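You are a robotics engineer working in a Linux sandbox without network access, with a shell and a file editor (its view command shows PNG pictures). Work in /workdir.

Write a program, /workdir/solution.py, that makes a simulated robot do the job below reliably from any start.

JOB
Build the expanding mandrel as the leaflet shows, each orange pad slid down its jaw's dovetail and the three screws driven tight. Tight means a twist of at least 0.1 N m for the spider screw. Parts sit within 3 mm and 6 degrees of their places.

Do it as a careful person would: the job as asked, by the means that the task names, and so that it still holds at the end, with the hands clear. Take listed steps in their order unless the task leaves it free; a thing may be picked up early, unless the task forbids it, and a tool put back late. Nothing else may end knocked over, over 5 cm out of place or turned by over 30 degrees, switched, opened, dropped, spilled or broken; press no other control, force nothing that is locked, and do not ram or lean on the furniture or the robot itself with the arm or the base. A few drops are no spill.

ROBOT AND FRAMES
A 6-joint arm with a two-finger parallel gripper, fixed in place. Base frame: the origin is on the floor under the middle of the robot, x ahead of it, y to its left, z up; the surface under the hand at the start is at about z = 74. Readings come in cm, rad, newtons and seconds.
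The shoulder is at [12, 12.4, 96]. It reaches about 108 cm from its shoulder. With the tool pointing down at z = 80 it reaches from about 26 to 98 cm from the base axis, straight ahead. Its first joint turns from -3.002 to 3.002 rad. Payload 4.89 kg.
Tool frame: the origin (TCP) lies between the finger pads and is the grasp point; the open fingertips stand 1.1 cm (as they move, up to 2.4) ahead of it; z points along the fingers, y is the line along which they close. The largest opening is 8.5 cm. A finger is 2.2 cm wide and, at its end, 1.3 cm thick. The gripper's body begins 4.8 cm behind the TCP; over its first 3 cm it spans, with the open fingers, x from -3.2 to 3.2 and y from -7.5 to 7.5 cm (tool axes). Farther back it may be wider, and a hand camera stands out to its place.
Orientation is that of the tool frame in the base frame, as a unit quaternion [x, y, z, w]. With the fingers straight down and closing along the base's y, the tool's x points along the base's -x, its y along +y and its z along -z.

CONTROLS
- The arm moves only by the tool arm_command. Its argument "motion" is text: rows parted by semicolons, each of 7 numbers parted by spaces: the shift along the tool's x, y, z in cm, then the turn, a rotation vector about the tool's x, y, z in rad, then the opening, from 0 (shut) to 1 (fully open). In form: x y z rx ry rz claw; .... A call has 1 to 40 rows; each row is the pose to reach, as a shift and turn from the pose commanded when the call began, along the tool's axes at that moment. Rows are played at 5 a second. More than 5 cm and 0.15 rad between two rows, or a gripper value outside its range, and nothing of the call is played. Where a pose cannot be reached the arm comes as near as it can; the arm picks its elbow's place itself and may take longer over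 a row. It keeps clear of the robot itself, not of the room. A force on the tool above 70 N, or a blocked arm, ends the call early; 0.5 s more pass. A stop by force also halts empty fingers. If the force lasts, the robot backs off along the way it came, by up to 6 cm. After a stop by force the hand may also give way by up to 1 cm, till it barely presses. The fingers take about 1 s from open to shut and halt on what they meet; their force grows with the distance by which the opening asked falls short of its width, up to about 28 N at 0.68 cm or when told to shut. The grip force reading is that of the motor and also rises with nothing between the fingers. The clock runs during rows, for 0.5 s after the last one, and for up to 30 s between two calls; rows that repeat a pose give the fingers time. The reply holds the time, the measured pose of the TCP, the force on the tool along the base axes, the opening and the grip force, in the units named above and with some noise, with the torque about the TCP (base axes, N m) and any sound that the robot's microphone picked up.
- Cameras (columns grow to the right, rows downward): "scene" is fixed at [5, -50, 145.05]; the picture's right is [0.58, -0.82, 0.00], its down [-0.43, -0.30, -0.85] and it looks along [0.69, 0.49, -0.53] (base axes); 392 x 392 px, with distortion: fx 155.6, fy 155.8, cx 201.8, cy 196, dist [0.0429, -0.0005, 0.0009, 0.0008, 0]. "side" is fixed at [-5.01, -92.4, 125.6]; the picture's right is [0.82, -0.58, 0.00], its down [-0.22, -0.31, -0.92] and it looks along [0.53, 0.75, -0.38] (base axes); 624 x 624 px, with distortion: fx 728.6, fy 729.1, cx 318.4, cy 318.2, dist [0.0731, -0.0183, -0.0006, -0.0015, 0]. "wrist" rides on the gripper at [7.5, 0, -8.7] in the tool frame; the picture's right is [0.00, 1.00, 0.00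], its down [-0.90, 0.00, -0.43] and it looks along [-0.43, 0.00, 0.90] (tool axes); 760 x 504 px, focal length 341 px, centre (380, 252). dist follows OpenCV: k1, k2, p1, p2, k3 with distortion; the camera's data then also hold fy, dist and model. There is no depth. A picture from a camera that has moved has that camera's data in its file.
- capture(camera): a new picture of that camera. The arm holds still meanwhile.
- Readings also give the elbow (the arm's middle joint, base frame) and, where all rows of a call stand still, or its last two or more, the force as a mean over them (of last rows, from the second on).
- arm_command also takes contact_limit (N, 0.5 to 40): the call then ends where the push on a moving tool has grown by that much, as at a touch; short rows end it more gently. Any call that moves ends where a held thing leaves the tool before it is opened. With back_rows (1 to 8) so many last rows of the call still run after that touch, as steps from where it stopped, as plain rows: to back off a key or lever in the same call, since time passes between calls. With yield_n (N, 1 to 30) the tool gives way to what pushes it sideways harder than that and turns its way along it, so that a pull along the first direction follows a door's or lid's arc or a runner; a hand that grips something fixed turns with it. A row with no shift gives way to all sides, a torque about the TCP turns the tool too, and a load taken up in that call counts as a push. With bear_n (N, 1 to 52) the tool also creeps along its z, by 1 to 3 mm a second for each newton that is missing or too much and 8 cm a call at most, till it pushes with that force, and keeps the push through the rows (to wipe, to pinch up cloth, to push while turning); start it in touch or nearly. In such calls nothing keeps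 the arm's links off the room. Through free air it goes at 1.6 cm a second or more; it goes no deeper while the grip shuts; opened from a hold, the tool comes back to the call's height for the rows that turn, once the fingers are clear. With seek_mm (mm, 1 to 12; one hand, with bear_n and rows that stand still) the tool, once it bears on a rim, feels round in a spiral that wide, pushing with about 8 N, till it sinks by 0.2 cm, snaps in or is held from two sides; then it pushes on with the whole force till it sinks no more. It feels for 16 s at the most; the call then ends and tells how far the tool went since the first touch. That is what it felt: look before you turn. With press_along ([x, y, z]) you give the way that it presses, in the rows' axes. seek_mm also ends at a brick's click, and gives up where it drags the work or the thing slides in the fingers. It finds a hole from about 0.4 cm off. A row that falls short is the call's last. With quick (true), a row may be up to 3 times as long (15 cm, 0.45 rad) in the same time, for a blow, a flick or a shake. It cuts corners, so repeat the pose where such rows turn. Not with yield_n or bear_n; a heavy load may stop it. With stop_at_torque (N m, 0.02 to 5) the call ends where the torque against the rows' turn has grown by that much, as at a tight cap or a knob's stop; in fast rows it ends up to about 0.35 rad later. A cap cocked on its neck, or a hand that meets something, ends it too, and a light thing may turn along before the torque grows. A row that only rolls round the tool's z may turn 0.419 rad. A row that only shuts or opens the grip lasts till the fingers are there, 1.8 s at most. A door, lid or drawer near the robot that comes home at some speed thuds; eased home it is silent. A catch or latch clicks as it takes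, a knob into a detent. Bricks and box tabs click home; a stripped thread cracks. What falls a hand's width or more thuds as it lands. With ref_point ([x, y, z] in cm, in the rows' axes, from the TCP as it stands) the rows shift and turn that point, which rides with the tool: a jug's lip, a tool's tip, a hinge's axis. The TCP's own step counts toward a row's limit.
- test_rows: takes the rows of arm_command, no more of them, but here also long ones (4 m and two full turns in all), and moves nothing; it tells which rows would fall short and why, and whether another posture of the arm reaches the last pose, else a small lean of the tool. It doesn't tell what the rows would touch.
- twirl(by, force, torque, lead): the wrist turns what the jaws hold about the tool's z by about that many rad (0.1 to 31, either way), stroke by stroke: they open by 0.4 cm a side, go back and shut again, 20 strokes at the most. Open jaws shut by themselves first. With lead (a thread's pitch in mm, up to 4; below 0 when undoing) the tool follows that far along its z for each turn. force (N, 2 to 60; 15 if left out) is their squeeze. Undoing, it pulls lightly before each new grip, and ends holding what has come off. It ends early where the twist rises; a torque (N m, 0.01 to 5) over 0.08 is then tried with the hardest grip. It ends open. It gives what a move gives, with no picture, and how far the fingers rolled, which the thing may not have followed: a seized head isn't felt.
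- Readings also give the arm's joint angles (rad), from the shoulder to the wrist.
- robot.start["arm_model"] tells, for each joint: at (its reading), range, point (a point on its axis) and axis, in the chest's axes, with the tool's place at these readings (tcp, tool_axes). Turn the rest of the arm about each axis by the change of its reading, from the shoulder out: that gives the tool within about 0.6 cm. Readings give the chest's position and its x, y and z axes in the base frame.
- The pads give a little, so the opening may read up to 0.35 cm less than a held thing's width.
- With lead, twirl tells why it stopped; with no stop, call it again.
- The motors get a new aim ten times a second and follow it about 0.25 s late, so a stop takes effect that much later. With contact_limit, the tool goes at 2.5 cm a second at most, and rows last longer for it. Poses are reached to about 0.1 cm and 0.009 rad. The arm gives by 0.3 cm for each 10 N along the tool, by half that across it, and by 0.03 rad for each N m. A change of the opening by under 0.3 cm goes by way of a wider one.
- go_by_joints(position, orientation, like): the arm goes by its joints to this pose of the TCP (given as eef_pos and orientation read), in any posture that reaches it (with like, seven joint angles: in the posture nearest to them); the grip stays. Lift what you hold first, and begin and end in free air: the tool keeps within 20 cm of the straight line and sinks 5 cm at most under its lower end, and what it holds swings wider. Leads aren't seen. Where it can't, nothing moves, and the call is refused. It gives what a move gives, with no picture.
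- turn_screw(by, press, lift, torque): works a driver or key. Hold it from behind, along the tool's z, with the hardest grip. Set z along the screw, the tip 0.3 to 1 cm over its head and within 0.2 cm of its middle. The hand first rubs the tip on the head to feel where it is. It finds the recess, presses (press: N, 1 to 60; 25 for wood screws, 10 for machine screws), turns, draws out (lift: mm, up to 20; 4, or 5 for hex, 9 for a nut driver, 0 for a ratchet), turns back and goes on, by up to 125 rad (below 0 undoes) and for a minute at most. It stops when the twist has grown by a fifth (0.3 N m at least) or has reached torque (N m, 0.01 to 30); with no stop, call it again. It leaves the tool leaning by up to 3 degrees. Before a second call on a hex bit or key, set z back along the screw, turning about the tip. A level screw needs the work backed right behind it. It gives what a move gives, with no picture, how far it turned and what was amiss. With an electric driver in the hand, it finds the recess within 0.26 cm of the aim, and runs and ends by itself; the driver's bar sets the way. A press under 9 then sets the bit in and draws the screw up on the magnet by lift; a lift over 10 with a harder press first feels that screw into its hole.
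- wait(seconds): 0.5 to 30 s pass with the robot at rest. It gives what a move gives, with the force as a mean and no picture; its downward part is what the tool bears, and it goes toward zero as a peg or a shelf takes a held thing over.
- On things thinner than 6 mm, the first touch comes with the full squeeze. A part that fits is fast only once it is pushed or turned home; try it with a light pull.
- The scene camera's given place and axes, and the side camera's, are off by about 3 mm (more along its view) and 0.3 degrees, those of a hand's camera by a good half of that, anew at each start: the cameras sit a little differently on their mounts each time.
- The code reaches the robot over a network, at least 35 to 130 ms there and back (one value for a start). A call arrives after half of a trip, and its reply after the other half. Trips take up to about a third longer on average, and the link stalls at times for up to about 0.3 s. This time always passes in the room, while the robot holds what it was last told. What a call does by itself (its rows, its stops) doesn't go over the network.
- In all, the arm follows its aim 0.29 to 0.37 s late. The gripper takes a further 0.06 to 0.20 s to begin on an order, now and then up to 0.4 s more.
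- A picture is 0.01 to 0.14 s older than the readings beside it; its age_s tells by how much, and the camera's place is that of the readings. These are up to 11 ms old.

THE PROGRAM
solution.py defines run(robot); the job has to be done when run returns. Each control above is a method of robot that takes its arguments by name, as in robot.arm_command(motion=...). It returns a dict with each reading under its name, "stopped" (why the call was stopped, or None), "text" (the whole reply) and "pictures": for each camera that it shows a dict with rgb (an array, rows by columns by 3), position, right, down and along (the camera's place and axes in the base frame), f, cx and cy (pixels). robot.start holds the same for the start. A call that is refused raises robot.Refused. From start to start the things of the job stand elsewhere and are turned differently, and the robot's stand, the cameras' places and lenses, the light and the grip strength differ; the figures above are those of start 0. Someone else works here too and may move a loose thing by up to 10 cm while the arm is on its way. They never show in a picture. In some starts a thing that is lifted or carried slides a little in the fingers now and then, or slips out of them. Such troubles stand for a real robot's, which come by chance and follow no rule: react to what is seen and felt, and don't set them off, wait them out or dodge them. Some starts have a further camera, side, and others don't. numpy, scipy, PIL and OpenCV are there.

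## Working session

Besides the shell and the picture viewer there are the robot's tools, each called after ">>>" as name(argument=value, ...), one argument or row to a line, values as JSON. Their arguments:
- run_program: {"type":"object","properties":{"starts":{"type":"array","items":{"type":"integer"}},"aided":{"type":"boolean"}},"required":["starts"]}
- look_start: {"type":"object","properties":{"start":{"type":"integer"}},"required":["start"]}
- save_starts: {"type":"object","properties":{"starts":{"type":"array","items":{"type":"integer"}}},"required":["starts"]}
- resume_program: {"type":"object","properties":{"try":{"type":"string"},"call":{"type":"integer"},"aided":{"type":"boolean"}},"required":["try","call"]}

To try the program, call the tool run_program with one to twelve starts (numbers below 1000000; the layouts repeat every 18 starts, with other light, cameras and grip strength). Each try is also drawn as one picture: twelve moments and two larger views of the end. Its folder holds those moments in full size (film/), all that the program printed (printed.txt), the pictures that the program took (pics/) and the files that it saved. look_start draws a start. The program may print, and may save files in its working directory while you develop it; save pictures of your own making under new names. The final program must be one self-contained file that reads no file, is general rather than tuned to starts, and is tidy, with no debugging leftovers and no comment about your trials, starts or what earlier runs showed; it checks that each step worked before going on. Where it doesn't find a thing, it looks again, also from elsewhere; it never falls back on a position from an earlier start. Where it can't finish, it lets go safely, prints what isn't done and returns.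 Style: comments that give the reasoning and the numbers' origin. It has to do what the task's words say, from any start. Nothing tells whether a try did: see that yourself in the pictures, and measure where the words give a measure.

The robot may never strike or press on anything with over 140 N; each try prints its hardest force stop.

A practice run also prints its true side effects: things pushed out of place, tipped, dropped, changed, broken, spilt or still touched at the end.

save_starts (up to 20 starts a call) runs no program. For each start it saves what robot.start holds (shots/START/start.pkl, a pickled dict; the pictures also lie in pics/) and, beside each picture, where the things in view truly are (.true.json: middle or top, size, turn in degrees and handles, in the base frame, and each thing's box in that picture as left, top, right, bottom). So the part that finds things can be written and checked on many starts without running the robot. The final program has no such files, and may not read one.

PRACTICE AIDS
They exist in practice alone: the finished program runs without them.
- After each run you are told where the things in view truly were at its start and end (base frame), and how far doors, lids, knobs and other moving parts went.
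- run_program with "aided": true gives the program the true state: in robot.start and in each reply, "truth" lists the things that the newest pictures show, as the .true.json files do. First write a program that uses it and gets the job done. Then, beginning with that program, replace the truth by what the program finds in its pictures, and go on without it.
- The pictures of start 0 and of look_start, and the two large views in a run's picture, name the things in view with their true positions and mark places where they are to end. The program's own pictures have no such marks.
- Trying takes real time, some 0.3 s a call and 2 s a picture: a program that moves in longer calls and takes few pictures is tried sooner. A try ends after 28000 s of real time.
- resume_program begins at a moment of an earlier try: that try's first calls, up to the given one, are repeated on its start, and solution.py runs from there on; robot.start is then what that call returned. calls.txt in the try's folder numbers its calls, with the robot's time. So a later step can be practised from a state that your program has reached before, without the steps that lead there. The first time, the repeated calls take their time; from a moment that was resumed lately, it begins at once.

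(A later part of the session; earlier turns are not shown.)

```bash
cd /workdir && sed -n 420,800p src/60_job.py
```

```text
            for rest in self.ways_to_lie(held.at(self.held.tool @ held.pose)):
                if place is None:
                    room, grasp = Room(arm, self.world.things()), self.held._replace(tool=arm.aim)
                    spots = self.spots(held.kind, rest, arm.aim[:3, 3])
                    place = best_place(room, grasp, spots, AMPLE)
            if place is None:
                break
            goal = self.carry(place)
            if goal is not None and arm.slide(shifted(goal, 1.4 * UP), 0.35, TOUCH):
                arm.slide(shifted(goal, -0.6 * UP), 0.12, TOUCH)
                self.check_grip()
                return self.release(place)
            # An early touch: something stands there unseen.
            self.world.bare[cell_distances(place[:3, 3]) < 7] = False
            place = None
        raise Failure(f'there is nowhere to put the {held.kind} down')

    # ---- The leaflet's steps ----------------------------------------------------------------

    def places(self, kind):
        """The poses that are still open to a part of this kind."""
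        base = self.world.fixed['base'].pose
        pockets = spins(base @ level(0, 0, 0, np.pi / 6), 6)  # they lie to either side of the posts
        jaws = [thing.pose for thing in self.world.fitted if thing.kind == 'jaw']
        places = {
            'spring': spins(base @ level(0, 0, PLATE + SPRING_DROP), 12),
            'jaw': [pocket @ level(JAW_RADIUS, 0, PLATE) for pocket in pockets],
            'pad': [jaw @ level(PAD_OFFSET, 0, LEDGE) for jaw in jaws],
            'cone': spins(base @ level(0, 0, SPINDLE - SEATING['cone'][0]), 12),
            'spider': spins(base @ level(0, 0, POST), 3),
            'screw': [place for frame in spins(base, 3)
                      for place in spins(frame @ level(POST_RADIUS, 0, SCREW_SET), 24)],
        }[kind]
        return [place for place in places if not any(
            thing.kind == kind and distance(thing.pose, place) < 2 for thing in self.world.fitted)]

    def plan_aside(self, thing, but=()):
        """A plan to put a thing on a free spot, as if the things in `but` were not there."""
        in_block, things = thing is self.world.fixed.get('driver'), self.world.things(but)
        drawn = [[self.drawn_driver()]] * in_block
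        for rest in self.ways_to_lie(thing):
            choices = [self.spots(thing.kind, rest, thing.middle)] + drawn
            plan = plan_move(self.arm, things, thing, choices, in_block, AMPLE)
            if plan is not None:
                return plan
        return None

    def plan_detour(self, thing):
        """For a part that can't go straight to its place: put it, or what is in its way, aside."""
        world, plan = self.world, self.plan_aside(thing)
        parts = [other for other in world.loose if other.kind in PARTS and other is not thing]
        driver = [other for other in world.fixed.values() if other.kind == 'driver']
        for movable in (parts, parts + driver):
            wish = None if plan else self.plan_aside(thing, movable)
            for other in movable if wish else ():
                tool, opening = wish.grasp.tool, wish.grasp.opening
                is_in_way = Room(self.arm, [other], 0).way_down(tool, opening, AMPLE) < AMPLE
                if is_in_way and not plan and (other in driver or self.examine(other)):
                    plan = self.plan_aside(other)
        return plan

    def confirm(self, thing):
        """Check in a picture that a part sits within the task's 3 mm and 6 degrees of its place."""
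        shun, others = [], self.world.things([thing])
        # The spider has to do better, or the screws won't pass through its eyes.
        angle = 0.03 if thing.kind == 'spider' else np.radians(6) if thing.shape.spin else np.inf
        # A part in its place shows over 0.7 of its edges, the small screw over 0.55.
        least = 0.5 if thing.kind == 'screw' else 0.62
        for _ in range(4):
            view, seen = self.look_at(thing, shun), thing.at(thing.pose)
            if view is None or fit([view], seen, 0.5, others) < least or (
                    distance(seen.pose, thing.pose) > 0.3):
                continue
            if angle_between(seen.pose, thing.pose) < angle:
                thing.pose = seen.pose
                self.record_fit(thing, view)
                return True
            if thing.kind == 'spider':
                self.align_spider(seen, pose(seen.pose[:3, 3], thing.pose[:3, :3]), others)
        return False

    def align_spider(self, spider, place, others):
        """Turn the spider on the spindle, by its hub, till its eyes are over the posts."""
        plan = plan_move(self.arm, others, spider, [[place]], True)
        if plan is not None and self.take(plan):
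            self.arm.travel([place @ inverse(self.held.held.pose)])
            self.world.remove(self.release(place))

    def record_fit(self, thing, view):
        """Keep pictures against which the next parts would show, should they fall on the base."""
        if thing.kind == 'spider':
            # A screw would be lost from view between the jaws, so each gap gets a picture.
            floor = plane_grid(np.array([7.5, 0, PLATE + 0.5]), 2, 7).reshape(-1, 3)
            for frame in spins(self.world.fixed['base'].pose, 6):
                view = self.look(apply(frame, floor[abs(floor[:, 1]) > 0.8]), 21, [])
                if view is not None:
                    self.record(view)
        elif thing.kind not in ('screw', *self.world.missing()):  # no stray may be in the picture
            self.record(view)

    def accept(self, thing, is_home):
        """Count a part as fitted if it is seen in its place. A pad may need a push first."""
        self.world.fitted.append(thing)
        accepted = False
        try:
            accepted = (is_home or self.press_home(thing)) and self.confirm(thing)
        finally:
            if not accepted:
                self.give_up(thing)
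        return accepted

    def give_up(self, thing):
        """A part is not in its place after all: it may lie on the base or on the bench nearby."""
        self.world.fitted.remove(thing)
        self.world.doubt(thing.middle, 25)
        self.astray = 4

    def clear_base(self, kind):
        """Take a stray part off the base, unless it has dropped into a place of its own."""
        world, thing = self.world, self.find_on_base(kind)
        tries = self.astray - 1 if thing else 0
        for place in self.places(kind) if thing else ():
            seated = Thing(kind, seat(kind, place))
            off = (thing.middle - seated.middle) * (1, 1, kind != 'pad')  # a pad may stick halfway
            slant = np.hypot(*thing.pose[2, :2]) * thing.shape.radius
            if np.linalg.norm(off) < 0.4 and slant < 0.3:
                if self.accept(seated, kind != 'pad'):
                    thing, tries = None, 0
                break
        self.astray = tries
        if thing is not None:
            world.fixed[kind] = thing
            try:
                plan = self.plan_aside(thing)
                if plan is not None and self.take(plan):
                    self.set_down(plan.places[0])
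                    self.astray = 0
                elif kind == 'screw':
                    self.rake(thing)
            finally:
                world.fixed.pop(kind, None)

    def put_aside(self, thing):
        plan = self.plan_detour(thing)
        if plan is None or not self.take(plan):
            return False
        self.set_down(plan.places[0])
        return True

    def try_part(self, kind):
        """One try at fitting a part of this kind."""
        if self.astray:
            return self.clear_base(kind)
        world, thing = self.world, self.choose(kind)
        if thing is None:
            self.astray = 4
            return
        thing.tries += 1
        if not self.examine(thing):
            return
        # A screw can be righted on its way; any other part is first stood up and measured again.
        is_ready = kind == 'screw' or thing.pose[2, 2] > 0.99
        plan = is_ready and plan_move(self.arm, world.things(), thing, [self.places(kind)], True)
        if plan and self.take(plan):
            height = self.insert(plan.places[0])
            if height is None:
                self.set_down()  # it may have slid in the fingers; a new grip puts that right
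                self.astray = 4 * (kind in world.missing())  # or a stray one may be in the way
            else:
                thing = self.release(seat(kind, plan.places[0]))
                world.loose.remove(thing)
                self.accept(thing, kind != 'pad' or height < 0.2)
        elif thing.tries > 1 or not is_ready:  # the others have had their turn
            if (plan or not self.put_aside(thing)) and kind == 'screw' and thing.tries > 2:
                self.rake(thing)

    def recover(self):
        """After a move has ended early: note what is lost, get clear, and put down what is held."""
        lost = self.held and self.arm.grip(0) < self.held.width - 0.4 and self.held.held.kind
        if lost:
            self.held = None
            self.world.doubt(self.arm.tool[:3, 3], 30)
        if lost == 'driver':
            self.check_block()  # if it slips out early, it drops back in
        elif lost:
            self.astray = 4
        self.withdraw()
        if self.held and self.held.held.kind == 'driver':
            self.return_driver()
        elif self.held:
            self.set_down()

    def persist(self, step, is_done, tries, trouble):
        """Repeat a step, with a recovery from each mishap, till its aim is reached."""
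        mishap = False
        for _ in range(tries):
            try:
                if mishap:
                    self.recover()
                    mishap = False
                if is_done():
                    return
                step()
            except Stopped:
                mishap = True
        if mishap or not is_done():
            raise Failure(trouble)

    def fit_parts(self):
        for kind, count in PARTS.items():
            self.persist(lambda: self.try_part(kind),
                         lambda: [thing.kind for thing in self.world.fitted].count(kind) == count,
                         20 + 6 * count, f'a {kind} would not go into its place')

    # ---- The driver -------------------------------------------------------------------------

    def drawn_driver(self):
        """A place that, with the 6 cm of any way down, has the bit clear of the block."""
        return shifted(self.driver_home, 3 * UP)

    def check_block(self):
        """See whether the driver stands in its block; if not, it counts as missing."""
        world, shun = self.world, []
        driver = world.fixed.setdefault('driver', Thing('driver', self.driver_home))
        self.arm.opening = FULLY_OPEN
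        # Nine tenths of its body are yellow; the rest is the black patches.
        for view in filter(None, (self.look_at(driver, shun) for _ in range(3))):
            if agreement(view, driver, np.float32(view.classes['yellow']))[0] > 0.7:
                return
        world.remove(driver)
        world.doubt(driver.middle, 30)

    def return_driver(self):
        if self.insert(self.driver_home) is None:
            self.set_down()
        else:
            self.release(self.driver_home)
            self.check_block()

    def stand_driver(self):
        """Bring a driver that lies on the bench back into its block."""
        driver = self.choose('driver')
        if driver and self.examine(driver):
            choices = [[self.driver_home], [self.drawn_driver()]]
            plan = plan_move(self.arm, self.world.things(), driver, choices, True)
            if plan is None:
                self.put_aside(driver)
            elif self.take(plan):
                self.return_driver()

    def rake(self, screw):
        """Push a screw that the fingers can't get at into the open, with the driver's thin bit."""
        arm, world, ways = self.arm, self.world, circle(1, 0, sides=24)
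        if 'driver' not in world.fixed:
            return self.stand_driver()
        driver, base = world.fixed['driver'], world.fixed['base']
        plan = plan_move(arm, world.things(), driver, [[self.drawn_driver()]], True)
        space = np.minimum(world.room_left([screw]), world.inset)
        ways = ways[np.argsort(-sum(on_map(space, screw.middle + far * ways) for far in (3, 6)))]
        ways = ways[:10] * max(3.5, PLATE_RADIUS + 2.5 - distance(pose(screw.middle), base.pose))
        # The screw may swing round the bit, so there is a stroke to either side as well.
        room = Room(arm, world.things([screw, driver]))
        strokes = [stroke for aside in (0, 0.7, -0.7) * bool(plan)
                   if (stroke := plan_stroke(room, plan.grasp, screw, ways, aside))]
        if not strokes or not self.take(plan):
            return
        world.doubt(screw.middle, 15)
        for place, way in strokes:
            axis = place[:3, 2]
            entry = self.carry(shifted(place, 7 * axis))
            if entry is not None:
                arm.come_down(entry, point=self.held.held.pose[:3, 3])
                if arm.slide(shifted(entry, -5.5 * axis), 0.3, 2.0):
                    arm.slide(shifted(entry, -8 * axis), 0.1, 2.0)
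                arm.rise(0.15)  # just off the ground that it has felt
                arm.slide(shifted(arm.aim, way), 0.15, TOUCH)
                arm.slide(shifted(arm.aim, (entry[2, 3] - arm.aim[2, 3]) * axis), 0.5, TOUCH)
        world.remove(screw)
        self.return_driver()

    def find_recess(self, goal, top):
        """Touch a screw's head, too lightly to start the driver, till the bit is in the recess.

        The recess is 0.15 to 0.3 cm deep. If the first touch isn't at the height that is due,
        the highest one stands for the head's top: the driver may have slid in the grip.
        """
        arm, tip, heights = self.arm, self.held.held.pose[:3, 3], []
        for probe in PROBES:
            aim = shifted(goal, probe)
            arm.come_down(shifted(aim, 1.8 * UP), point=tip)
            is_empty = arm.slide(shifted(aim, -0.4 * UP), 0.08, 2.0)
            self.check_grip()
            height = (apply(arm.tool, tip) - apply(goal, tip))[2]
            depth = max(heights, default=top) - height
            if not is_empty and 0.11 < depth < 0.36:
                return True
            heights.append(height)
            arm.rise(goal[2, 3] + 2.4 - arm.aim[2, 3])
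            if is_empty:
                self.give_up(min((thing for thing in self.world.fitted if thing.kind == 'screw'),
                                 key=lambda screw: distance(screw.pose, goal @ pose(tip))))
            if is_empty or depth > 0.45:  # beside the head, the bit might lever the screw out
                break
        return False

    def drive(self, post, place):
        """Run one screw home. The driver starts when it is pushed on with more than 6 N."""
        arm, goal = self.arm, self.carry(place)
        for _ in range(2):
            if goal is None or not self.find_recess(goal, self.slack[post]):
                break
            # A screw runs 0.6 cm to its seat; a twist that comes sooner would be a jam.
            start = arm.tool[2, 3]
            home = max(goal[2, 3] + 0.3, start - 0.45)
            for _ in range(2):
                # The stop is set at twice the 0.1 N m that the task asks for.
                twisted = arm.drive(apply(arm.tool @ self.held.held.pose, np.zeros(3)), 14, 0.2)
                if twisted and goal[2, 3] - 0.4 < arm.tool[2, 3] < home:
                    return True
            self.slack[post] = np.clip(self.slack[post] + arm.tool[2, 3] - start, 0.3, HEAD_TOP)
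            arm.rise(goal[2, 3] + 3 - arm.aim[2, 3])
        return False

    def use_driver(self):
        """One try at driving the slack screws, from the block and back: it centres the bit."""
        world, posts = self.world, list(self.slack)
        self.fit_parts()  # the bit may have found a screw missing
        if 'driver' not in world.fixed:
            return self.stand_driver()
        frames = spins(world.fixed['base'].pose, 3)
        choices = [spins(frames[k] @ level(POST_RADIUS, 0, BIT_HOME), 12) for k in posts]
        plan = plan_move(self.arm, world.things(), world.fixed['driver'],
                         choices + [[self.drawn_driver()]], True)
        if plan is None or not self.take(plan):
            self.measure_holder()
            self.check_block()
            return
        for post, place in zip(posts, plan.places):
            is_tight, top = self.drive(post, place), self.slack.pop(post)
            if not is_tight:
                self.slack[post] = top  # next time, with a new grip, it comes last
                break
        self.return_driver()

    def build(self):
        self.find_fixtures()
        self.search_bench(PARTS, self.world.fixed['base'].middle)
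        self.fit_parts()
        self.persist(self.use_driver, lambda: not self.slack and 'driver' in self.world.fixed,
                     15, 'the screws would not all be driven, and the driver put back')

    def finish(self):
        """Put down what is still held, and leave the hand open high over the work."""
        self.recover()
        bearing, radius, _, yaw, _ = self.arm.stance(self.arm.aim)
        if self.go(self.arm.tool_at(bearing, min(radius, 55), TABLE + 34, yaw, 0)):
            self.arm.grip(FULLY_OPEN)


def run(robot):
    job = Job(robot)
    for step in (job.build, job.finish):
        try:
            step()
        except (Failure, Stopped, robot.Refused) as trouble:
            print('Stopped:', trouble)
    fitted = [thing.kind for thing in job.world.fitted]
    left = [f'{count - fitted.count(kind)} {kind}(s) not fitted' for kind, count in PARTS.items()
            if fitted.count(kind) < count]
    if job.slack:
        left.append(f'{len(job.slack)} screw(s) not tight')
    if job.driver_home is not None and 'driver' not in job.world.fixed:
        left.append('the driver is not in its block')
    print('Not done: ' + ', '.join(left) if left else 'The mandrel is built, its screws tight.')
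```

```bash
cd /workdir && cat src/50_plan.py; cat tmp/t79.py
```

```text
# ---------------------------------------------------------------------------------------------
# Planning paths and grasps
# ---------------------------------------------------------------------------------------------

# A way to pinch a thing, in its own frame. The fingers close along `axis` (None: any line across
# its z) on `spot`, which lies `bite` behind their tips; no tip may go lower than `floor` over
# what the thing stands on. Only an `exact` pinch leaves it known well enough to be fitted.
Pinch = namedtuple('Pinch', 'axis width spot bite floor exact')
PINCHES = {
    'spring': [Pinch(None, 2.4, (0, 0, 1.2), 0.4, 0.15, True),
               Pinch(UP, 1.8, (0, 0, 0.9), 0.3, 0.15, False)],
    # A jaw's exact pinch is shallow, or the gripper's outer links would land on the posts.
    'jaw': [Pinch(EY, 2.4, (-0.15, 0, 3.55), 0.6, 0.15, True),
            Pinch(EY, 2.4, (-0.2, 0, 2.4), 0.9, 0.15, False),
            Pinch(EX, 4.1, (0, 0, 2.6), 0.5, 0.15, False),
            Pinch(UP, 4.2, (-0.2, 0, 2.1), 0.5, 0.15, False)],
    'pad': [Pinch(EY, 4.2, (-0.1, 0, 2.4), 0.8, 0.15, True),
            Pinch(EX, 2.0, (0, 0, 2.1), 0.8, 0.15, False),
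            Pinch(UP, 3.4, (0.2, 0, 1.7), 0.5, 0.15, False)],
    'cone': [Pinch(None, 3.55, (0, 0, 3.2), 0.7, 2.45, True)],
    'spider': [Pinch(None, 3.5, (0, 0, 1.35), 0.6, EYE + 0.15, True)],
    'screw': [Pinch(None, 1.08, (0, 0, 1.6), 0.35, 0.08, True),
              Pinch(UP, 1.8, (0, 0, 0.9), 0.25, 0.08, False),
              Pinch(None, 0.7, (0, 0, 0.35), 0.2, 0.08, False)],  # the end of the shank
    'driver': [Pinch(EY, 4.15, (0, 0, 18.5), 1.4, 0.5, True),  # on its black patches
               Pinch(EX, 4.45, (0, 0, 18.5), 1.4, 0.5, True)],
}

AMPLE = 0.45  # room round the hand that covers all errors of pictures, models and arm
PITCHES = np.r_[-12:-5:1.5, -4:5, 6:13:1.5] / 10

# `held` is the thing in the tool's frame once the fingers have shut.
Grasp = namedtuple('Grasp', 'cost tool opening width held exact')
Plan = namedtuple('Plan', 'thing grasp places')


def grasps(thing, exact, facing, lean):
    """All ways to take hold of a thing; first those pitched by `lean`, square on and wide open."""
    found, axes, stand = [], thing.pose[:3, :3], thing.bottom
    for pinch in PINCHES[thing.kind]:
        # Fingers that close a little askew swing the thing square, which widens the choice.
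        skews = np.arange(-2, 3) * 0.25
        if pinch.axis is None and abs(axes[2, 2]) > (0.9 if exact else 0.6):
            lines, skews = unit(np.cross(circle(1, 0, sides=24), axes[:, 2])), [0.0]
        else:
            line = unit(np.cross(UP, axes[:, 2])) if pinch.axis is None else axes @ pinch.axis
            lines = [line, -line] if abs(line[2]) < 0.35 and (pinch.exact or not exact) else []
        spot, reach = apply(thing.pose, pinch.spot), tip_depth(pinch.width) - pinch.bite
        for line, skew, pitch in product(lines, [0.0] if exact else skews, PITCHES):
            yaw = np.arctan2(line[0], -line[1])
            frame = tool_axes(yaw + skew, pitch)
            swing = turn(skew * UP) @ turn(np.arcsin(line[2]) * unit(np.cross(UP, line)))
            squared = pose(spot, swing) @ shifted(thing.pose, -spot)
            for aside in (0.0, -0.5, 0.5, -0.78, 0.78):
                tool = pose(spot - frame @ (aside, 0, reach), frame)
                lowest = apply(tool, (np.sign(-frame[2, 0]) * 1.1, 0, reach + pinch.bite))[2]
                tool = shifted(tool, max(0.0, stand + pinch.floor - lowest) * UP)
                x, _, z = apply(inverse(tool), spot)
                if abs(x) < 0.85 and z < reach + pinch.bite - 0.2:  # the spot is still on the pads
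                    cost = (2 * abs(abs(pitch) - lean) + 4 * abs(skew) + 2.2 * aside ** 2
                            + 0.5 * (pinch.axis is EX) + 0.05 * abs(wrap(yaw - facing)))
                    held = thing.at(inverse(tool) @ squared)
                    found += [Grasp(cost + extra, tool, pinch.width + slack + 4 * abs(skew),
                                    pinch.width, held, exact)
                              for slack, extra in ((1.3, 0), (0.6, 0.7))]
    return sorted(found, key=lambda grasp: grasp.cost)


def over_floor(tool, hand, floor):
    """The hand's room over a floor; the fingertips get more, as they are meant to reach it."""
    return (apply(tool, hand.corners)[:, 2] + 0.5 * (hand.corners[:, 2] > 0.4)).min() - floor


class Room:
    """Tells how much room the hand, what it holds and the arm have among things and a floor."""

    def __init__(self, arm, things, floor=TABLE):
        self.arm, self.things, self.floor = arm, things, floor
        self.points = [apply(thing.pose, thing.shape.skeleton) for thing in things]
        self.low = np.array([points.min(0) for points in self.points]).reshape(-1, 3)
        self.high = np.array([points.max(0) for points in self.points]).reshape(-1, 3)

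    def _near(self, points, reach):
        """Pairs of a thing's number and those of the points that come within reach of its box."""
        close = ((points.min(0) < self.high + reach) & (points.max(0) > self.low - reach)).all(1)
        for k in np.flatnonzero(close):
            near = ((points < self.high[k] + reach) & (points > self.low[k] - reach)).all(1)
            yield k, points[near]

    def _depth(self, k, points):
        thing = self.things[k]
        return thing.shape.clearance(apply(inverse(thing.pose), points)).min(initial=np.inf)

    def gap(self, points, enough=1.5):
        """How near the points come to any of the things, up to `enough`."""
        return min([enough] + [self._depth(k, near) for k, near in self._near(points, enough)])

    def clearance(self, tool, opening, held=None, enough=1.5):
        """The least gap, up to `enough`; below zero if something is hit or out of reach."""
        posture = self.arm.posture(tool)
        if posture is None:
            return -1.0
        links, girth = posture[1], 6.0  # the joints' housings have a radius of up to 5.5 cm
        least = min(links[:, 2].min() - TABLE, self.gap(links, girth + enough)) - girth
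        hand = hand_shape(round(min(opening, FULLY_OPEN), 1))
        least = min(least, over_floor(tool, hand, self.floor))
        for frame, shape in [(tool, hand)] + ([(tool @ held.pose, held.shape)] if held else []):
            points = apply(frame, shape.skeleton)
            if shape is not hand:
                least = min(least, points[:, 2].min() - self.floor)
            for k, near in self._near(points, enough):
                if least < 0:
                    break
                local = apply(inverse(frame), self.points[k])
                local = local[((local > shape.corners.min(0) - least)
                               & (local < shape.corners.max(0) + least)).all(1)]
                least = min(least, self._depth(k, near), shape.clearance(local).min(initial=np.inf))
        return least

    def way_down(self, tool, opening, least):
        """The hand's clearance on the last 6 cm straight down to a pose, given up under `least`."""
        room = 1.0
        for height in np.arange(0, 6.1, 1.0):
            room = min(room, self.clearance(shifted(tool, height * UP), opening, None, room))
            if room < least:
                break
        return room

    def hover(self, tool, opening, held=None):
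        """The lowest pose straight over this one that has ample room, or else the roomiest."""
        best, most = tool, -1.0
        for height in np.arange(1.5, 20, 0.75):
            above = shifted(tool, height * UP)
            room = self.clearance(above, opening, held)
            if room > most + 0.1:
                best, most = above, room
            if most > 1.3 or self.arm.posture(above) is None:
                break
        return best

    def _is_free(self, corners, opening, held, margin):
        for start, goal in zip(corners, corners[1:]):
            poses = self.arm.sweep(start, goal, 1.5)
            postures = [self.arm.posture(frame) for frame in poses]
            if any(posture is None for posture in postures) or abs(
                    np.diff([posture[0] for posture in postures], axis=0)).max(initial=0) > 0.35:
                return False
            if any(self.clearance(frame, opening, held, margin) < margin for frame in poses):
                return False
        return True

    def _raised(self, tool, height, inward, upright):
        """The pose at a travel height, drawn in toward the robot as far as the reach demands."""
        bearing, radius, z, yaw, pitch = self.arm.stance(tool)
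        for closer in np.arange(inward, 50, 2.0):
            raised = self.arm.tool_at(bearing, max(radius - closer, 38), max(z, height), yaw,
                                      0 if upright else pitch)
            if self.arm.posture(raised) is not None:
                return raised
        return tool

    def _over(self, start, goal, is_free):
        """Up, across and down, as low as may be so that a slip does little harm."""
        for inward, height in product((0, 15), TABLE + np.r_[9:20:1.5, 21:46:3]):
            corners = [start, self._raised(start, height, 0, False)]
            if inward:
                corners += [self._raised(frame, height, inward, True) for frame in (start, goal)]
            corners += [self._raised(goal, height, 0, False), goal]
            if is_free(corners):
                return corners
        return None

    def _way_out(self, tool, is_free):
        """Out of a tight spot toward the robot, by a best-first search in small steps."""
        origin, steps = self.arm.stance(tool), np.array([0.04, 3, 3, 0.3, 0.15])
        moves = np.vstack([np.eye(5, dtype=int), -np.eye(5, dtype=int)])
        queue, tried = [(0.0, 0, (0,) * 5, [tool])], set()
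        while queue and len(tried) < 600:
            _, _, node, corners = heapq.heappop(queue)
            if node in tried:
                continue
            tried.add(node)
            if is_free(corners[-2:]):
                if origin[1] + steps[1] * node[1] < 58:  # from here on the arm has ample reach
                    return corners
                for order, new in enumerate(node + moves, len(moves) * len(tried)):
                    path = corners + [self.arm.tool_at(*(origin + steps * new))]
                    heapq.heappush(queue, (new[1] + 0.3 * abs(new).sum(), order, tuple(new), path))
        return None

    def route(self, start, goal, opening, held=None):
        """The corners of a free path; None if there is none."""
        def is_free(path):
            return self._is_free(path, opening, held, margin)

        ends = min(self.clearance(frame, opening, held) for frame in (start, goal))
        margin = np.clip(ends - 0.2, 0.1, 1.2)
        corners = self._over(start, goal, is_free)
        if corners is None:
            margin = min(margin, 0.6)
            back = self._way_out(goal, is_free)
            out = back and self._way_out(start, is_free)
            across = out and self._over(out[-1], back[-1], is_free)
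            if not across:
                return None
            corners, rest = [start], out + across + back[::-1]
            while rest:  # cut out the corners that aren't needed
                k = next((k for k in range(min(len(rest) - 1, 8), 0, -1)
                          if is_free([corners[-1], rest[k]])), 0)
                corners, rest = corners + [rest[k]], rest[k + 1:]
        return [b for a, b in zip(corners, corners[1:]) if abs(a - b).max() > 0.02] or [goal]


def plan_move(arm, things, thing, choices, exact, least=0.03):
    """The plainest grasp with which a thing can be taken to one place out of each choice.

    A place is a pose of the thing. The first plan with 0.45 cm of room round the fingers is
    taken; failing that, the roomiest with 0.12 cm, which is what pictures and arm are good to.
    """
    others = Room(arm, [other for other in things if other is not thing])
    itself, best, most = Room(arm, [thing]), None, 0.12
    # To tip a thing over, the hand leans half of the way at either end; a screw is too low for it.
    tips = thing.kind != 'screw' and any(
        abs(place[2, 2] - thing.pose[2, 2]) > 0.5 for place in choices[0][:1])
    for grasp in grasps(thing, exact, tool_angles(arm.aim)[0], 0.75 * tips):
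        if most > AMPLE or best and grasp.cost > best.grasp.cost + 1.5:
            break
        room = others.way_down(grasp.tool, grasp.opening, most)
        if room > most and itself.way_down(grasp.tool, grasp.opening, 0.1) >= 0.1:
            places = [best_place(others, grasp, places, least) for places in choices]
            if all(place is not None for place in places):
                best, most = Plan(thing, grasp, places), room + 0.05
    return best


def best_place(room, grasp, places, least):
    """Of the places with room for the hand, that with least tilt, stretch, roll and way."""
    options, roll = [], room.arm.posture(grasp.tool)[0][5]
    if not grasp.exact:
        places = [levelled(place, grasp.held) for place in places]
    tools = [place @ inverse(grasp.held.pose) for place in places]
    # The places differ only by level shifts and turns, so one tells the hand's tilt and height.
    if not tools or abs(tools[0][2, 1]) > 0.02 or tools[0][2, 2] > 0.05 or over_floor(
            tools[0], hand_shape(round(release_gap(grasp), 1)), TABLE) < least:
        return None
    for place, tool in zip(places, tools):
        posture = room.arm.posture(tool)
        if posture is not None:
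            bend, new_roll = posture[0][[2, 5]]
            cost = (6 * tool[2, 2] - 3 * min(bend, 0.6) + abs(new_roll - roll) / 3
                    + 5 * max(abs(new_roll) - 2.7, 0) + distance(tool, grasp.tool) / 15)
            options.append((cost, place, tool))
    options.sort(key=lambda option: option[0])
    return next((place for _, place, tool in options[:12]
                 if room.way_down(tool, release_gap(grasp), least) >= least), None)


def plan_stroke(room, grasp, screw, ways, aside):
    """How the held driver's bit can get behind a screw and push it, a little aside of its middle.

    It gives the driver's pose behind the screw and the first of the ways that it can go, or None.
    """
    def is_free(shift):
        return room.clearance(shifted(tool, shift), grasp.width, grasp.held, 0.2) >= 0.2

    points, pitch = apply(screw.pose, screw.shape.skeleton), tool_angles(grasp.tool)[1]
    for lean, way in product((0, 0.2, -0.2, 0.35, -0.35), ways):  # leaning, it gets under an edge
        side = np.cross(UP, unit(way))
        spot = screw.middle + aside * side
        met = points[abs((points - spot) @ side) < 0.6]
        spot -= unit(way) * (((spot - met) @ unit(way)).max(initial=0) + 0.55)
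        spot[2] = screw.bottom + 0.35
        for yaw in np.arange(12) * np.pi / 6:
            place = pose(spot, tool_axes(yaw, pitch + lean) @ grasp.held.pose[:3, :3])
            tool = place @ inverse(grasp.held.pose)
            if all(is_free(k * step) for k in range(8) for step in (way / 7, place[:3, 2])):
                return place, way
    return None


def levelled(place, held):
    """The place, tipped by up to 15 degrees so that the fingers close along a level line."""
    tool = place @ inverse(held.pose)
    if not 0.02 < abs(tool[2, 1]) < 0.26:
        return place
    return held.at(pose(tool[:3, 3], tool_axes(*tool_angles(tool))) @ held.pose).grounded().pose


def release_gap(grasp):
    """Enough to let go; the fingers then still pass between a jaw and the posts."""
    return grasp.width + 0.45


exec(open('c4.py').read())
from multiprocessing import Pool
run=sys.argv[4]; v=P(run,pics(run,0,9999)[-2]); j=J(v); w=j.world; base=w.fixed['base']; w.loose=[]
driver=w.fixed['driver']=Thing('driver',j.driver_home); plan=plan_move(j.arm,w.things(),driver,[[j.drawn_driver()]],True); print(tool_angles(plan.grasp.tool),len(w.fitted))
def one(i):
    rng=np.random.default_rng(i); room=Room(j.arm,w.things([driver]))
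    while True:
        r,a=np.sqrt(rng.uniform(*np.square(R))),rng.uniform(0,6.3); z=PLATE*(r<9.8)
        s=Thing('screw',base.pose@level(r*np.cos(a),r*np.sin(a),z,rng.uniform(0,6.3))@pose(-SHAPES['screw'].rests[1][:3,:3]@SHAPES['screw'].middle*(1,1,0))@SHAPES['screw'].rests[1])
        if room.gap(apply(s.pose,s.shape.skeleton)+.05*UP)>0: break
    t0=time.time(); ways=circle(1,0,sides=24); rm=np.minimum(w.room_left([s]),w.inset)
    ways=ways[np.argsort(-sum(on_map(rm,s.middle+f*ways) for f in (3,6)))][:10]*max(3.5,PLATE_RADIUS+2.5-r)
    D=[plan_stroke(room,plan.grasp,s,ways,x) for x in (0,.7,-.7)]
    a=np.degrees(a)%120; a=a-120*(a>60)
    return f"r{r:.1f} a{a:.0f} "+' '.join('%.0f/%.0f'%(np.degrees(np.arccos(min(1,d[0][2,2]))),np.degrees(np.arccos(min(1,unit(d[1])@unit((s.middle-base.middle)*(1,1,0)))))) if d else '--' for d in D)+f' {time.time()-t0:.0f}s'
R=(float(sys.argv[1]),float(sys.argv[2]))
with Pool(2) as p: print(*sorted(p.map(one,range(int(sys.argv[3])))),sep='; ')
```

```bash
cd /workdir && cat src/40_arm.py src/25_fallen.py; cat tmp/inject3.py
```

```text
# ---------------------------------------------------------------------------------------------
# The arm
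# ---------------------------------------------------------------------------------------------

# Link lengths, as robot.start['arm_model'] gives them.
UPPER_ARM, FOREARM, SIDESTEP, WRIST_LINK, TOOL_LENGTH = 42.5, 39.22, 13.33, 10.0, 24.2
TOUCH = 3.0  # a push that is well over the sensor's noise and doesn't shift a part in the fingers


class Stopped(Exception):
    """A move through free air has ended early."""


class Arm:
    """Kinematics and moves. Rows count from the commanded pose, so that is kept as `aim`."""

    def __init__(self, robot):
        self.robot, model = robot, robot.start['arm_model']
        self.shoulder = np.add(robot.start['chest position'], model['point'][0])
        self.limits = np.delete(model['range'], 2, axis=0) + (0.06, -0.06)  # entry 2 is no joint
        self._read(robot.start)
        self.aim, self.opening = self.tool, FULLY_OPEN

    def _read(self, reply):
        self.reply, self.gap = reply, reply['finger_gap']
        self.tool = pose(reply['eef_pos'], Rotation.from_quat(reply['orientation']).as_matrix())

    def posture(self, tool):
        """The six joint angles for a pose and points along the links; None if out of reach."""
        x, z = tool[:3, 0], tool[:3, 2]
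        wrist = tool[:3, 3] - TOOL_LENGTH * z - self.shoulder
        swing = np.arctan2(wrist[1], wrist[0]) - np.arcsin(min(1, SIDESTEP / np.hypot(*wrist[:2])))
        out, side = turn(swing * UP).T[:2]
        link = unit(np.cross(z, side))
        end = wrist - WRIST_LINK * link - SIDESTEP * side
        span = np.linalg.norm(end)
        nearest = min(wrist @ out, (wrist + TOOL_LENGTH * z) @ out)
        if span < 17 or nearest < 24 or abs(swing) > 2.3:  # the arm would meet itself
            return None
        if span > UPPER_ARM + FOREARM - 0.3 or abs(z @ side) > 0.97:  # elbow or wrist are straight
            return None
        bend = np.arccos((span ** 2 - UPPER_ARM ** 2 - FOREARM ** 2) / (2 * UPPER_ARM * FOREARM))
        lean = np.arctan2(end @ out, end[2]) - np.arcsin(FOREARM * np.sin(bend) / span)
        angles = np.array([swing, lean, bend, lean + bend + np.arctan2(link[2], link @ out),
                           np.arccos(z @ side), np.arctan2(np.cross(x, link) @ z, -link @ x)])
        if ((angles < self.limits[:, 0]) | (angles > self.limits[:, 1])).any():
            return None
        elbow = UPPER_ARM * (np.sin(lean) * out + np.cos(lean) * UP)
        heel = end + 4 * unit(end - elbow)  # the forearm's housing reaches past its last joint
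        joints = self.shoulder + [elbow, heel, end + SIDESTEP * side, wrist, wrist + 6 * z]
        share = np.linspace(0, 1, 8)[:, None, None]
        return angles, (joints[:-1] + share * np.diff(joints, axis=0)).reshape(-1, 3)

    def stance(self, tool):
        """Bearing and radius about the first joint, height, yaw and pitch of a pose."""
        x, y = tool[:2, 3] - self.shoulder[:2]
        return np.array([np.arctan2(y, x), np.hypot(x, y), tool[2, 3], *tool_angles(tool)])

    def tool_at(self, bearing, radius, height, yaw, pitch):
        x, y = self.shoulder[:2] + radius * np.array([np.cos(bearing), np.sin(bearing)])
        return pose((x, y, height), tool_axes(yaw, pitch))

    def sweep(self, start, goal, step):
        """Poses from one to the other, the way round that the last joint's range allows."""
        a, b = self.stance(start), self.stance(goal)
        rolls = [wrap(s[0] + np.pi - s[3] - np.arcsin(SIDESTEP / s[1])) for s in (a, b)]
        change = b - a
        needed = change[0] - rolls[1] + rolls[0]
        change[3] = needed + wrap(change[3] - needed)
        length = np.linalg.norm(change[:3] * (max(a[1], b[1]), 1, 1))
        count = int(max(length / step, np.hypot(*change[3:]) * 31 / step)) + 1  # 4.3 cm: 0.14 rad
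        return [self.tool_at(*(a + change * k / count)) for k in range(1, count)] + [goal]

    def _rows(self, poses):
        steps = [inverse(self.aim) @ frame for frame in poses]
        return '; '.join(' '.join(f'{value:.6f}' for value in (
            *step[:3, 3], *turn_vector(step[:3, :3]), self.opening / FULLY_OPEN)) for step in steps)

    def play(self, poses, **options):
        """One call through these poses. True if it ran to its end."""
        start = self.aim
        self._read(self.robot.arm_command(motion=self._rows(poses), **options))
        stopped = self.reply['stopped'] or ''
        if "row's line" in stopped:  # at a touch, the aim stays on the line that it was following
            way = unit(poses[-1][:3, 3] - start[:3, 3])
            self.aim = shifted(start, way * (way @ (self.tool[:3, 3] - start[:3, 3])))
        elif stopped or 'out of reach' in self.reply['text']:
            self.aim = self.tool
            if 'blocked' in stopped:
                raise Stopped(stopped)
        else:
            self.aim = poses[-1]
            return True
        return False

    def travel(self, corners):
        """Through free air, with a rest of 0.4 s at each corner, or the arm's lag would cut it."""
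        poses = [frame for start, corner in zip([self.aim] + corners, corners)
                 for frame in self.sweep(start, corner, 4.3) + [corner] * 2][:-1]
        while poses:
            # A call has up to 40 rows, and its turns must stay short of half a turn.
            count = next((k for k, frame in enumerate(poses[:40])
                          if angle_between(self.aim, frame) > 2.8), 40)
            if not self.play(poses[:count]):
                raise Stopped(self.reply['stopped'] or 'out of reach')
            del poses[:count]

    def slide(self, goal, step, force=None):
        """A short straight move, ended by a push of `force`. True if it got there."""
        while True:
            way = goal[:3, 3] - self.aim[:3, 3]
            count = int(np.linalg.norm(way) / step) + 1
            poses = [shifted(goal, way * (k / count - 1)) for k in range(1, min(count, 39) + 1)]
            if not self.play(poses + poses[-1:], **({'contact_limit': force} if force else {})):
                return False
            if count <= 39:
                return True

    def rise(self, height):
        return self.slide(shifted(self.aim, max(height, 0) * UP), 0.8)

    def come_down(self, goal, tolerance=0.05, point=(0, 0, 0)):
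        """Straight down onto a pose from above it. False if something is touched on the way.

        Friction leaves the arm up to 0.3 cm off after a long move but under 0.1 cm after a short
        one, so the error of a point that rides with the tool is steered out in short steps.
        """
        def is_true():
            return np.linalg.norm((apply(self.tool, point) - apply(goal, point))[:2]) < tolerance

        top = self.aim[2, 3] - goal[2, 3]
        heights = [h for h in (top - 0.4, top - 0.8) if h > 0.7] + [0.4] * int(top > 0.5)
        for index, height in enumerate(heights + [0, 0.2, 0, 0.2, 0]):
            if index and height and is_true():
                continue
            if index:
                error = turn_vector(self.tool[:3, :3] @ self.aim[:3, :3].T)
                axes = turn(0.5 * error) @ self.aim[:3, :3]
                spot = 0.3 * apply(self.aim, point) + 0.7 * apply(self.tool, point)
                self.aim = pose(spot - axes @ point, axes)
            drop = self.aim[2, 3] - goal[2, 3] - height
            if not self.slide(shifted(goal, height * UP), 0.35 if drop > 1 else 0.15, TOUCH):
                return False
            if height == 0 and is_true():
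                break
        return True

    def grip(self, opening):
        """Set the fingers, and return the gap at which they come to rest."""
        self.opening = float(np.clip(opening, 0, FULLY_OPEN))
        self.play([self.aim] * 4)
        return self.gap

    def drive(self, tip, force, torque):
        """Push down along a vertical through `tip` for 7 s. True if the twist has ended it.

        The stop is armed against the rows' turn, so they creep clockwise by 1 mrad each.
        """
        down = -self.aim[2, :3]
        rows = '; '.join(' '.join(f'{value:.6f}' for value in (0, 0, 0, *(0.001 * k * down), 0))
                         for k in range(1, 37))
        self._read(self.robot.arm_command(
            motion=rows, bear_n=force, stop_at_torque=torque, press_along=down.tolist(),
            ref_point=apply(inverse(self.tool), tip).tolist()))
        self.aim = self.tool
        return bool(self.reply['stopped'])


# ---------------------------------------------------------------------------------------------
# A part that has fallen onto the base. Steel on steel has no colour to go by, and it may lie at
# any slant, so it is found by what has changed since earlier pictures from the same places.
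# ---------------------------------------------------------------------------------------------

def changes(before, after):
    """Between two pictures from one place: up to 1 where something new has come into view.

    It is 0 where the hand is, and elsewhere only -0.5: steel on steel may look much as before.
    """
    source = before.project(after.on_plane(after.pixel_grid(), TABLE + RIM))
    old, new = np.log(before.sample(before.rgb, source) + 12), np.log(after.rgb + 12)
    known = after.free & (before.sample(before.free, source) > 0.99)
    old += np.median((new - old)[known], axis=0)  # the exposure may have changed
    # Edges may have moved by a pixel, and grain stays under 10 %. What is darker may be a shadow.
    darker = (cv2.erode(old, np.ones((3, 3))) - new).max(2)
    brighter = (new - cv2.dilate(old, np.ones((3, 3)))).max(2)
    worth = np.where(brighter > 0.1, 1, np.clip(darker, 0, 1))
    changed = opened(worth > 0.1, 4)
    worth[after.classes['table']] = 0  # where something was taken away
    # A face may have the very shade of what it covers, so that only its outline has changed.
    within = ~opened(~(changed & (worth > 0) & known), 25)  # px; about half the size of a jaw
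    return np.float32(np.select([changed, within], [worth, 0.3], -0.5) * known)


def in_sight(view, things, points, slack=0.0):
    """Which of very many points the view shows, and no thing hides by more than `slack`."""
    rays = view.rays(view.pixel_grid(2))
    depth = np.min([thing.cast(view.position, rays.reshape(-1, 3))[0] for thing in things], axis=0)
    depth = view.sample(np.minimum(depth, 1e3).reshape(rays.shape[:2]), view.project(points) / 2,
                        cv2.INTER_NEAREST)
    return view.shows(points) & ((points - view.position) @ view.axes[:, 2] < depth + slack)


class Hull:
    """The space round the base in small cells, each with the sum of all views' evidence for it."""

    def __init__(self, kind, evidence, base, others, reach):
        self.kind, self.shape = kind, SHAPES[kind]
        self.cell = np.clip(self.shape.radius / 10, reach / 55, 0.4)
        self.corner = base.pose[:3, 3] - (reach + 3, reach + 3, self.cell)
        cells = np.indices(np.int32(np.array([2 * reach + 6, 2 * reach + 6, 12]) / self.cell))
        grid = self.corner + self.cell * np.moveaxis(cells, 0, -1)
        self.worth = sum(view.sample(image, view.project(grid)) * in_sight(view, others, grid)
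                         for view, image in evidence)
        away = np.linalg.norm((grid - base.middle)[..., :2], axis=3)
        is_ground = grid[..., 2] < TABLE + PLATE * (away < PLATE_RADIUS) - self.cell / 2
        smooth = gaussian_filter(self.worth, min(0.25 * self.shape.radius, 0.9) / self.cell)
        smooth *= (away < reach) & ~is_ground
        self.peak = grid.reshape(-1, 3)[smooth.argmax()]
        self.is_empty = smooth.max() < 0.2  # a fifth of what one view can give
        self.worth[is_ground] = -1000  # nothing sinks into the plate or the bench

    def guesses(self):
        """Distinct poses that fill the best cells and lie low, by a climb from 600 random ones."""
        shape, random = self.shape, np.random.default_rng(0)
        inner = random.uniform(shape.corners.min(0), shape.corners.max(0), (3000, 3))
        inner = inner[shape.clearance(inner) < 0][:120] - shape.middle

        def scores(middles, turns):
            cells = (inner @ turns.as_matrix().swapaxes(1, 2) + middles[:, None] - self.corner)
            cells = np.clip(cells / self.cell + 0.5, 0, np.subtract(self.worth.shape, 1))
            filled = self.worth[tuple(cells.astype(int).T)].mean(0) / self.worth.max()
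            return filled - 0.2 * np.maximum((middles[:, 2] - self.peak[2]) / shape.radius, -1)

        turns = Rotation.from_matrix([turn(random.uniform(-np.pi, np.pi) * UP) @ rest[:3, :3]
                                      for rest in shape.rests * (600 // len(shape.rests))])
        middles = self.peak + random.normal(0, 0.25 * shape.radius, (600, 3))
        for step in np.geomspace(0.25, 0.03, 100):
            shift, twist = random.normal(0, step, (2, 600, 3))
            new = middles + shape.radius * shift, Rotation.from_rotvec(twist / 4) * turns
            better = scores(*new) > scores(middles, turns)
            middles[better], turns[better] = new[0][better], new[1][better]
        best, found = scores(middles, turns), []
        axes = slice(0 if shape.spin else 2, 3)  # those that tell two poses apart
        for k in np.argsort(-best)[:1 + (best > 0.6 * best.max()).sum()]:
            frame = pose(middles[k], turns[k].as_matrix()) @ pose(-shape.middle)
            if all(abs(frame - thing.pose)[:3, axes].max() > 0.4 for thing in found):
                found.append(Thing(self.kind, frame))
        return found[:30]


def refine(views, thing, others, freedom):
    """Fit a rough guess in three ever finer passes, and return the share of edges borne out."""
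    size = max(thing.shape.radius, 1.5)
    return [fit(views, thing, share * size, others, freedom) for share in (0.2, 0.15, 0.1)][-1]


def best_guess(views, guesses, others):
    """Of pairs of support and thing, the thing that best explains the views, if any does.

    Among those whose edges are borne out nearly as well as any, the faces' evenness decides.
    """
    least = max([0.45] + [support - 0.12 for support, _ in guesses])
    guesses = [(support, thing) for support, thing in guesses if support > least]
    if not guesses:
        return None
    support, things = zip(*guesses)
    radius = things[0].shape.radius
    grid = plane_grid(things[np.argmax(support)].middle, 1.2 * radius, 64)
    known = [in_sight(view, others, grid, 0.5 * radius) for view in views]
    uneven = [sum(unevenness(view, thing, grid, area) * area.sum()
                  for view, area in zip(views, known) if area.any()) for thing in things]
    return things[np.argmax(support - 2 * np.log(np.add(uneven, 1e-6)))]



# dev only: let go of carried things low over the base, to exercise the recovery
_LIMIT = 2600
_rng = None
_carry = Job.carry
def _c(self, place):
    global _rng
    if _rng is None:
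        _rng = np.random.default_rng(int(abs(self.robot.start['eef_pos'][0] * 1000) + abs(self.world.fixed['base'].pose[0, 3] * 100)))
        _S['drops'] = set(_rng.choice(np.arange(2, 14), 3, replace=False)); _S['lifts'] = 0; _log('INJECT at', sorted(_S['drops']))
    goal = _carry(self, place); base = self.world.fixed['base']
    if goal is not None and distance(place, base.pose) < 10:
        _S['lifts'] += 1
        if _S['lifts'] in _S['drops']:
            room = self.airspace()
            for _ in range(40):
                d = np.r_[_rng.uniform(-3.5, 3.5, 2), _rng.uniform(-0.5, 2.5)]; to = shifted(self.arm.aim, d)
                if np.hypot(*d[:2]) > 1 and distance(to, base.pose) < 8.5 and all(room.clearance(shifted(self.arm.aim, d * k / 4), self.held.width + 1.2, self.held.held) > 0.4 for k in range(1, 5)):
                    self.arm.slide(to, 0.8); break
            self.arm.grip(self.held.width + 1.2); _log('stop', self.arm.tool[:3, 3], 'INJECTED left the tool', self.held.held.kind)
            self.arm.rise(3); raise Stopped('injected')
    return goal
Job.carry = _c
```

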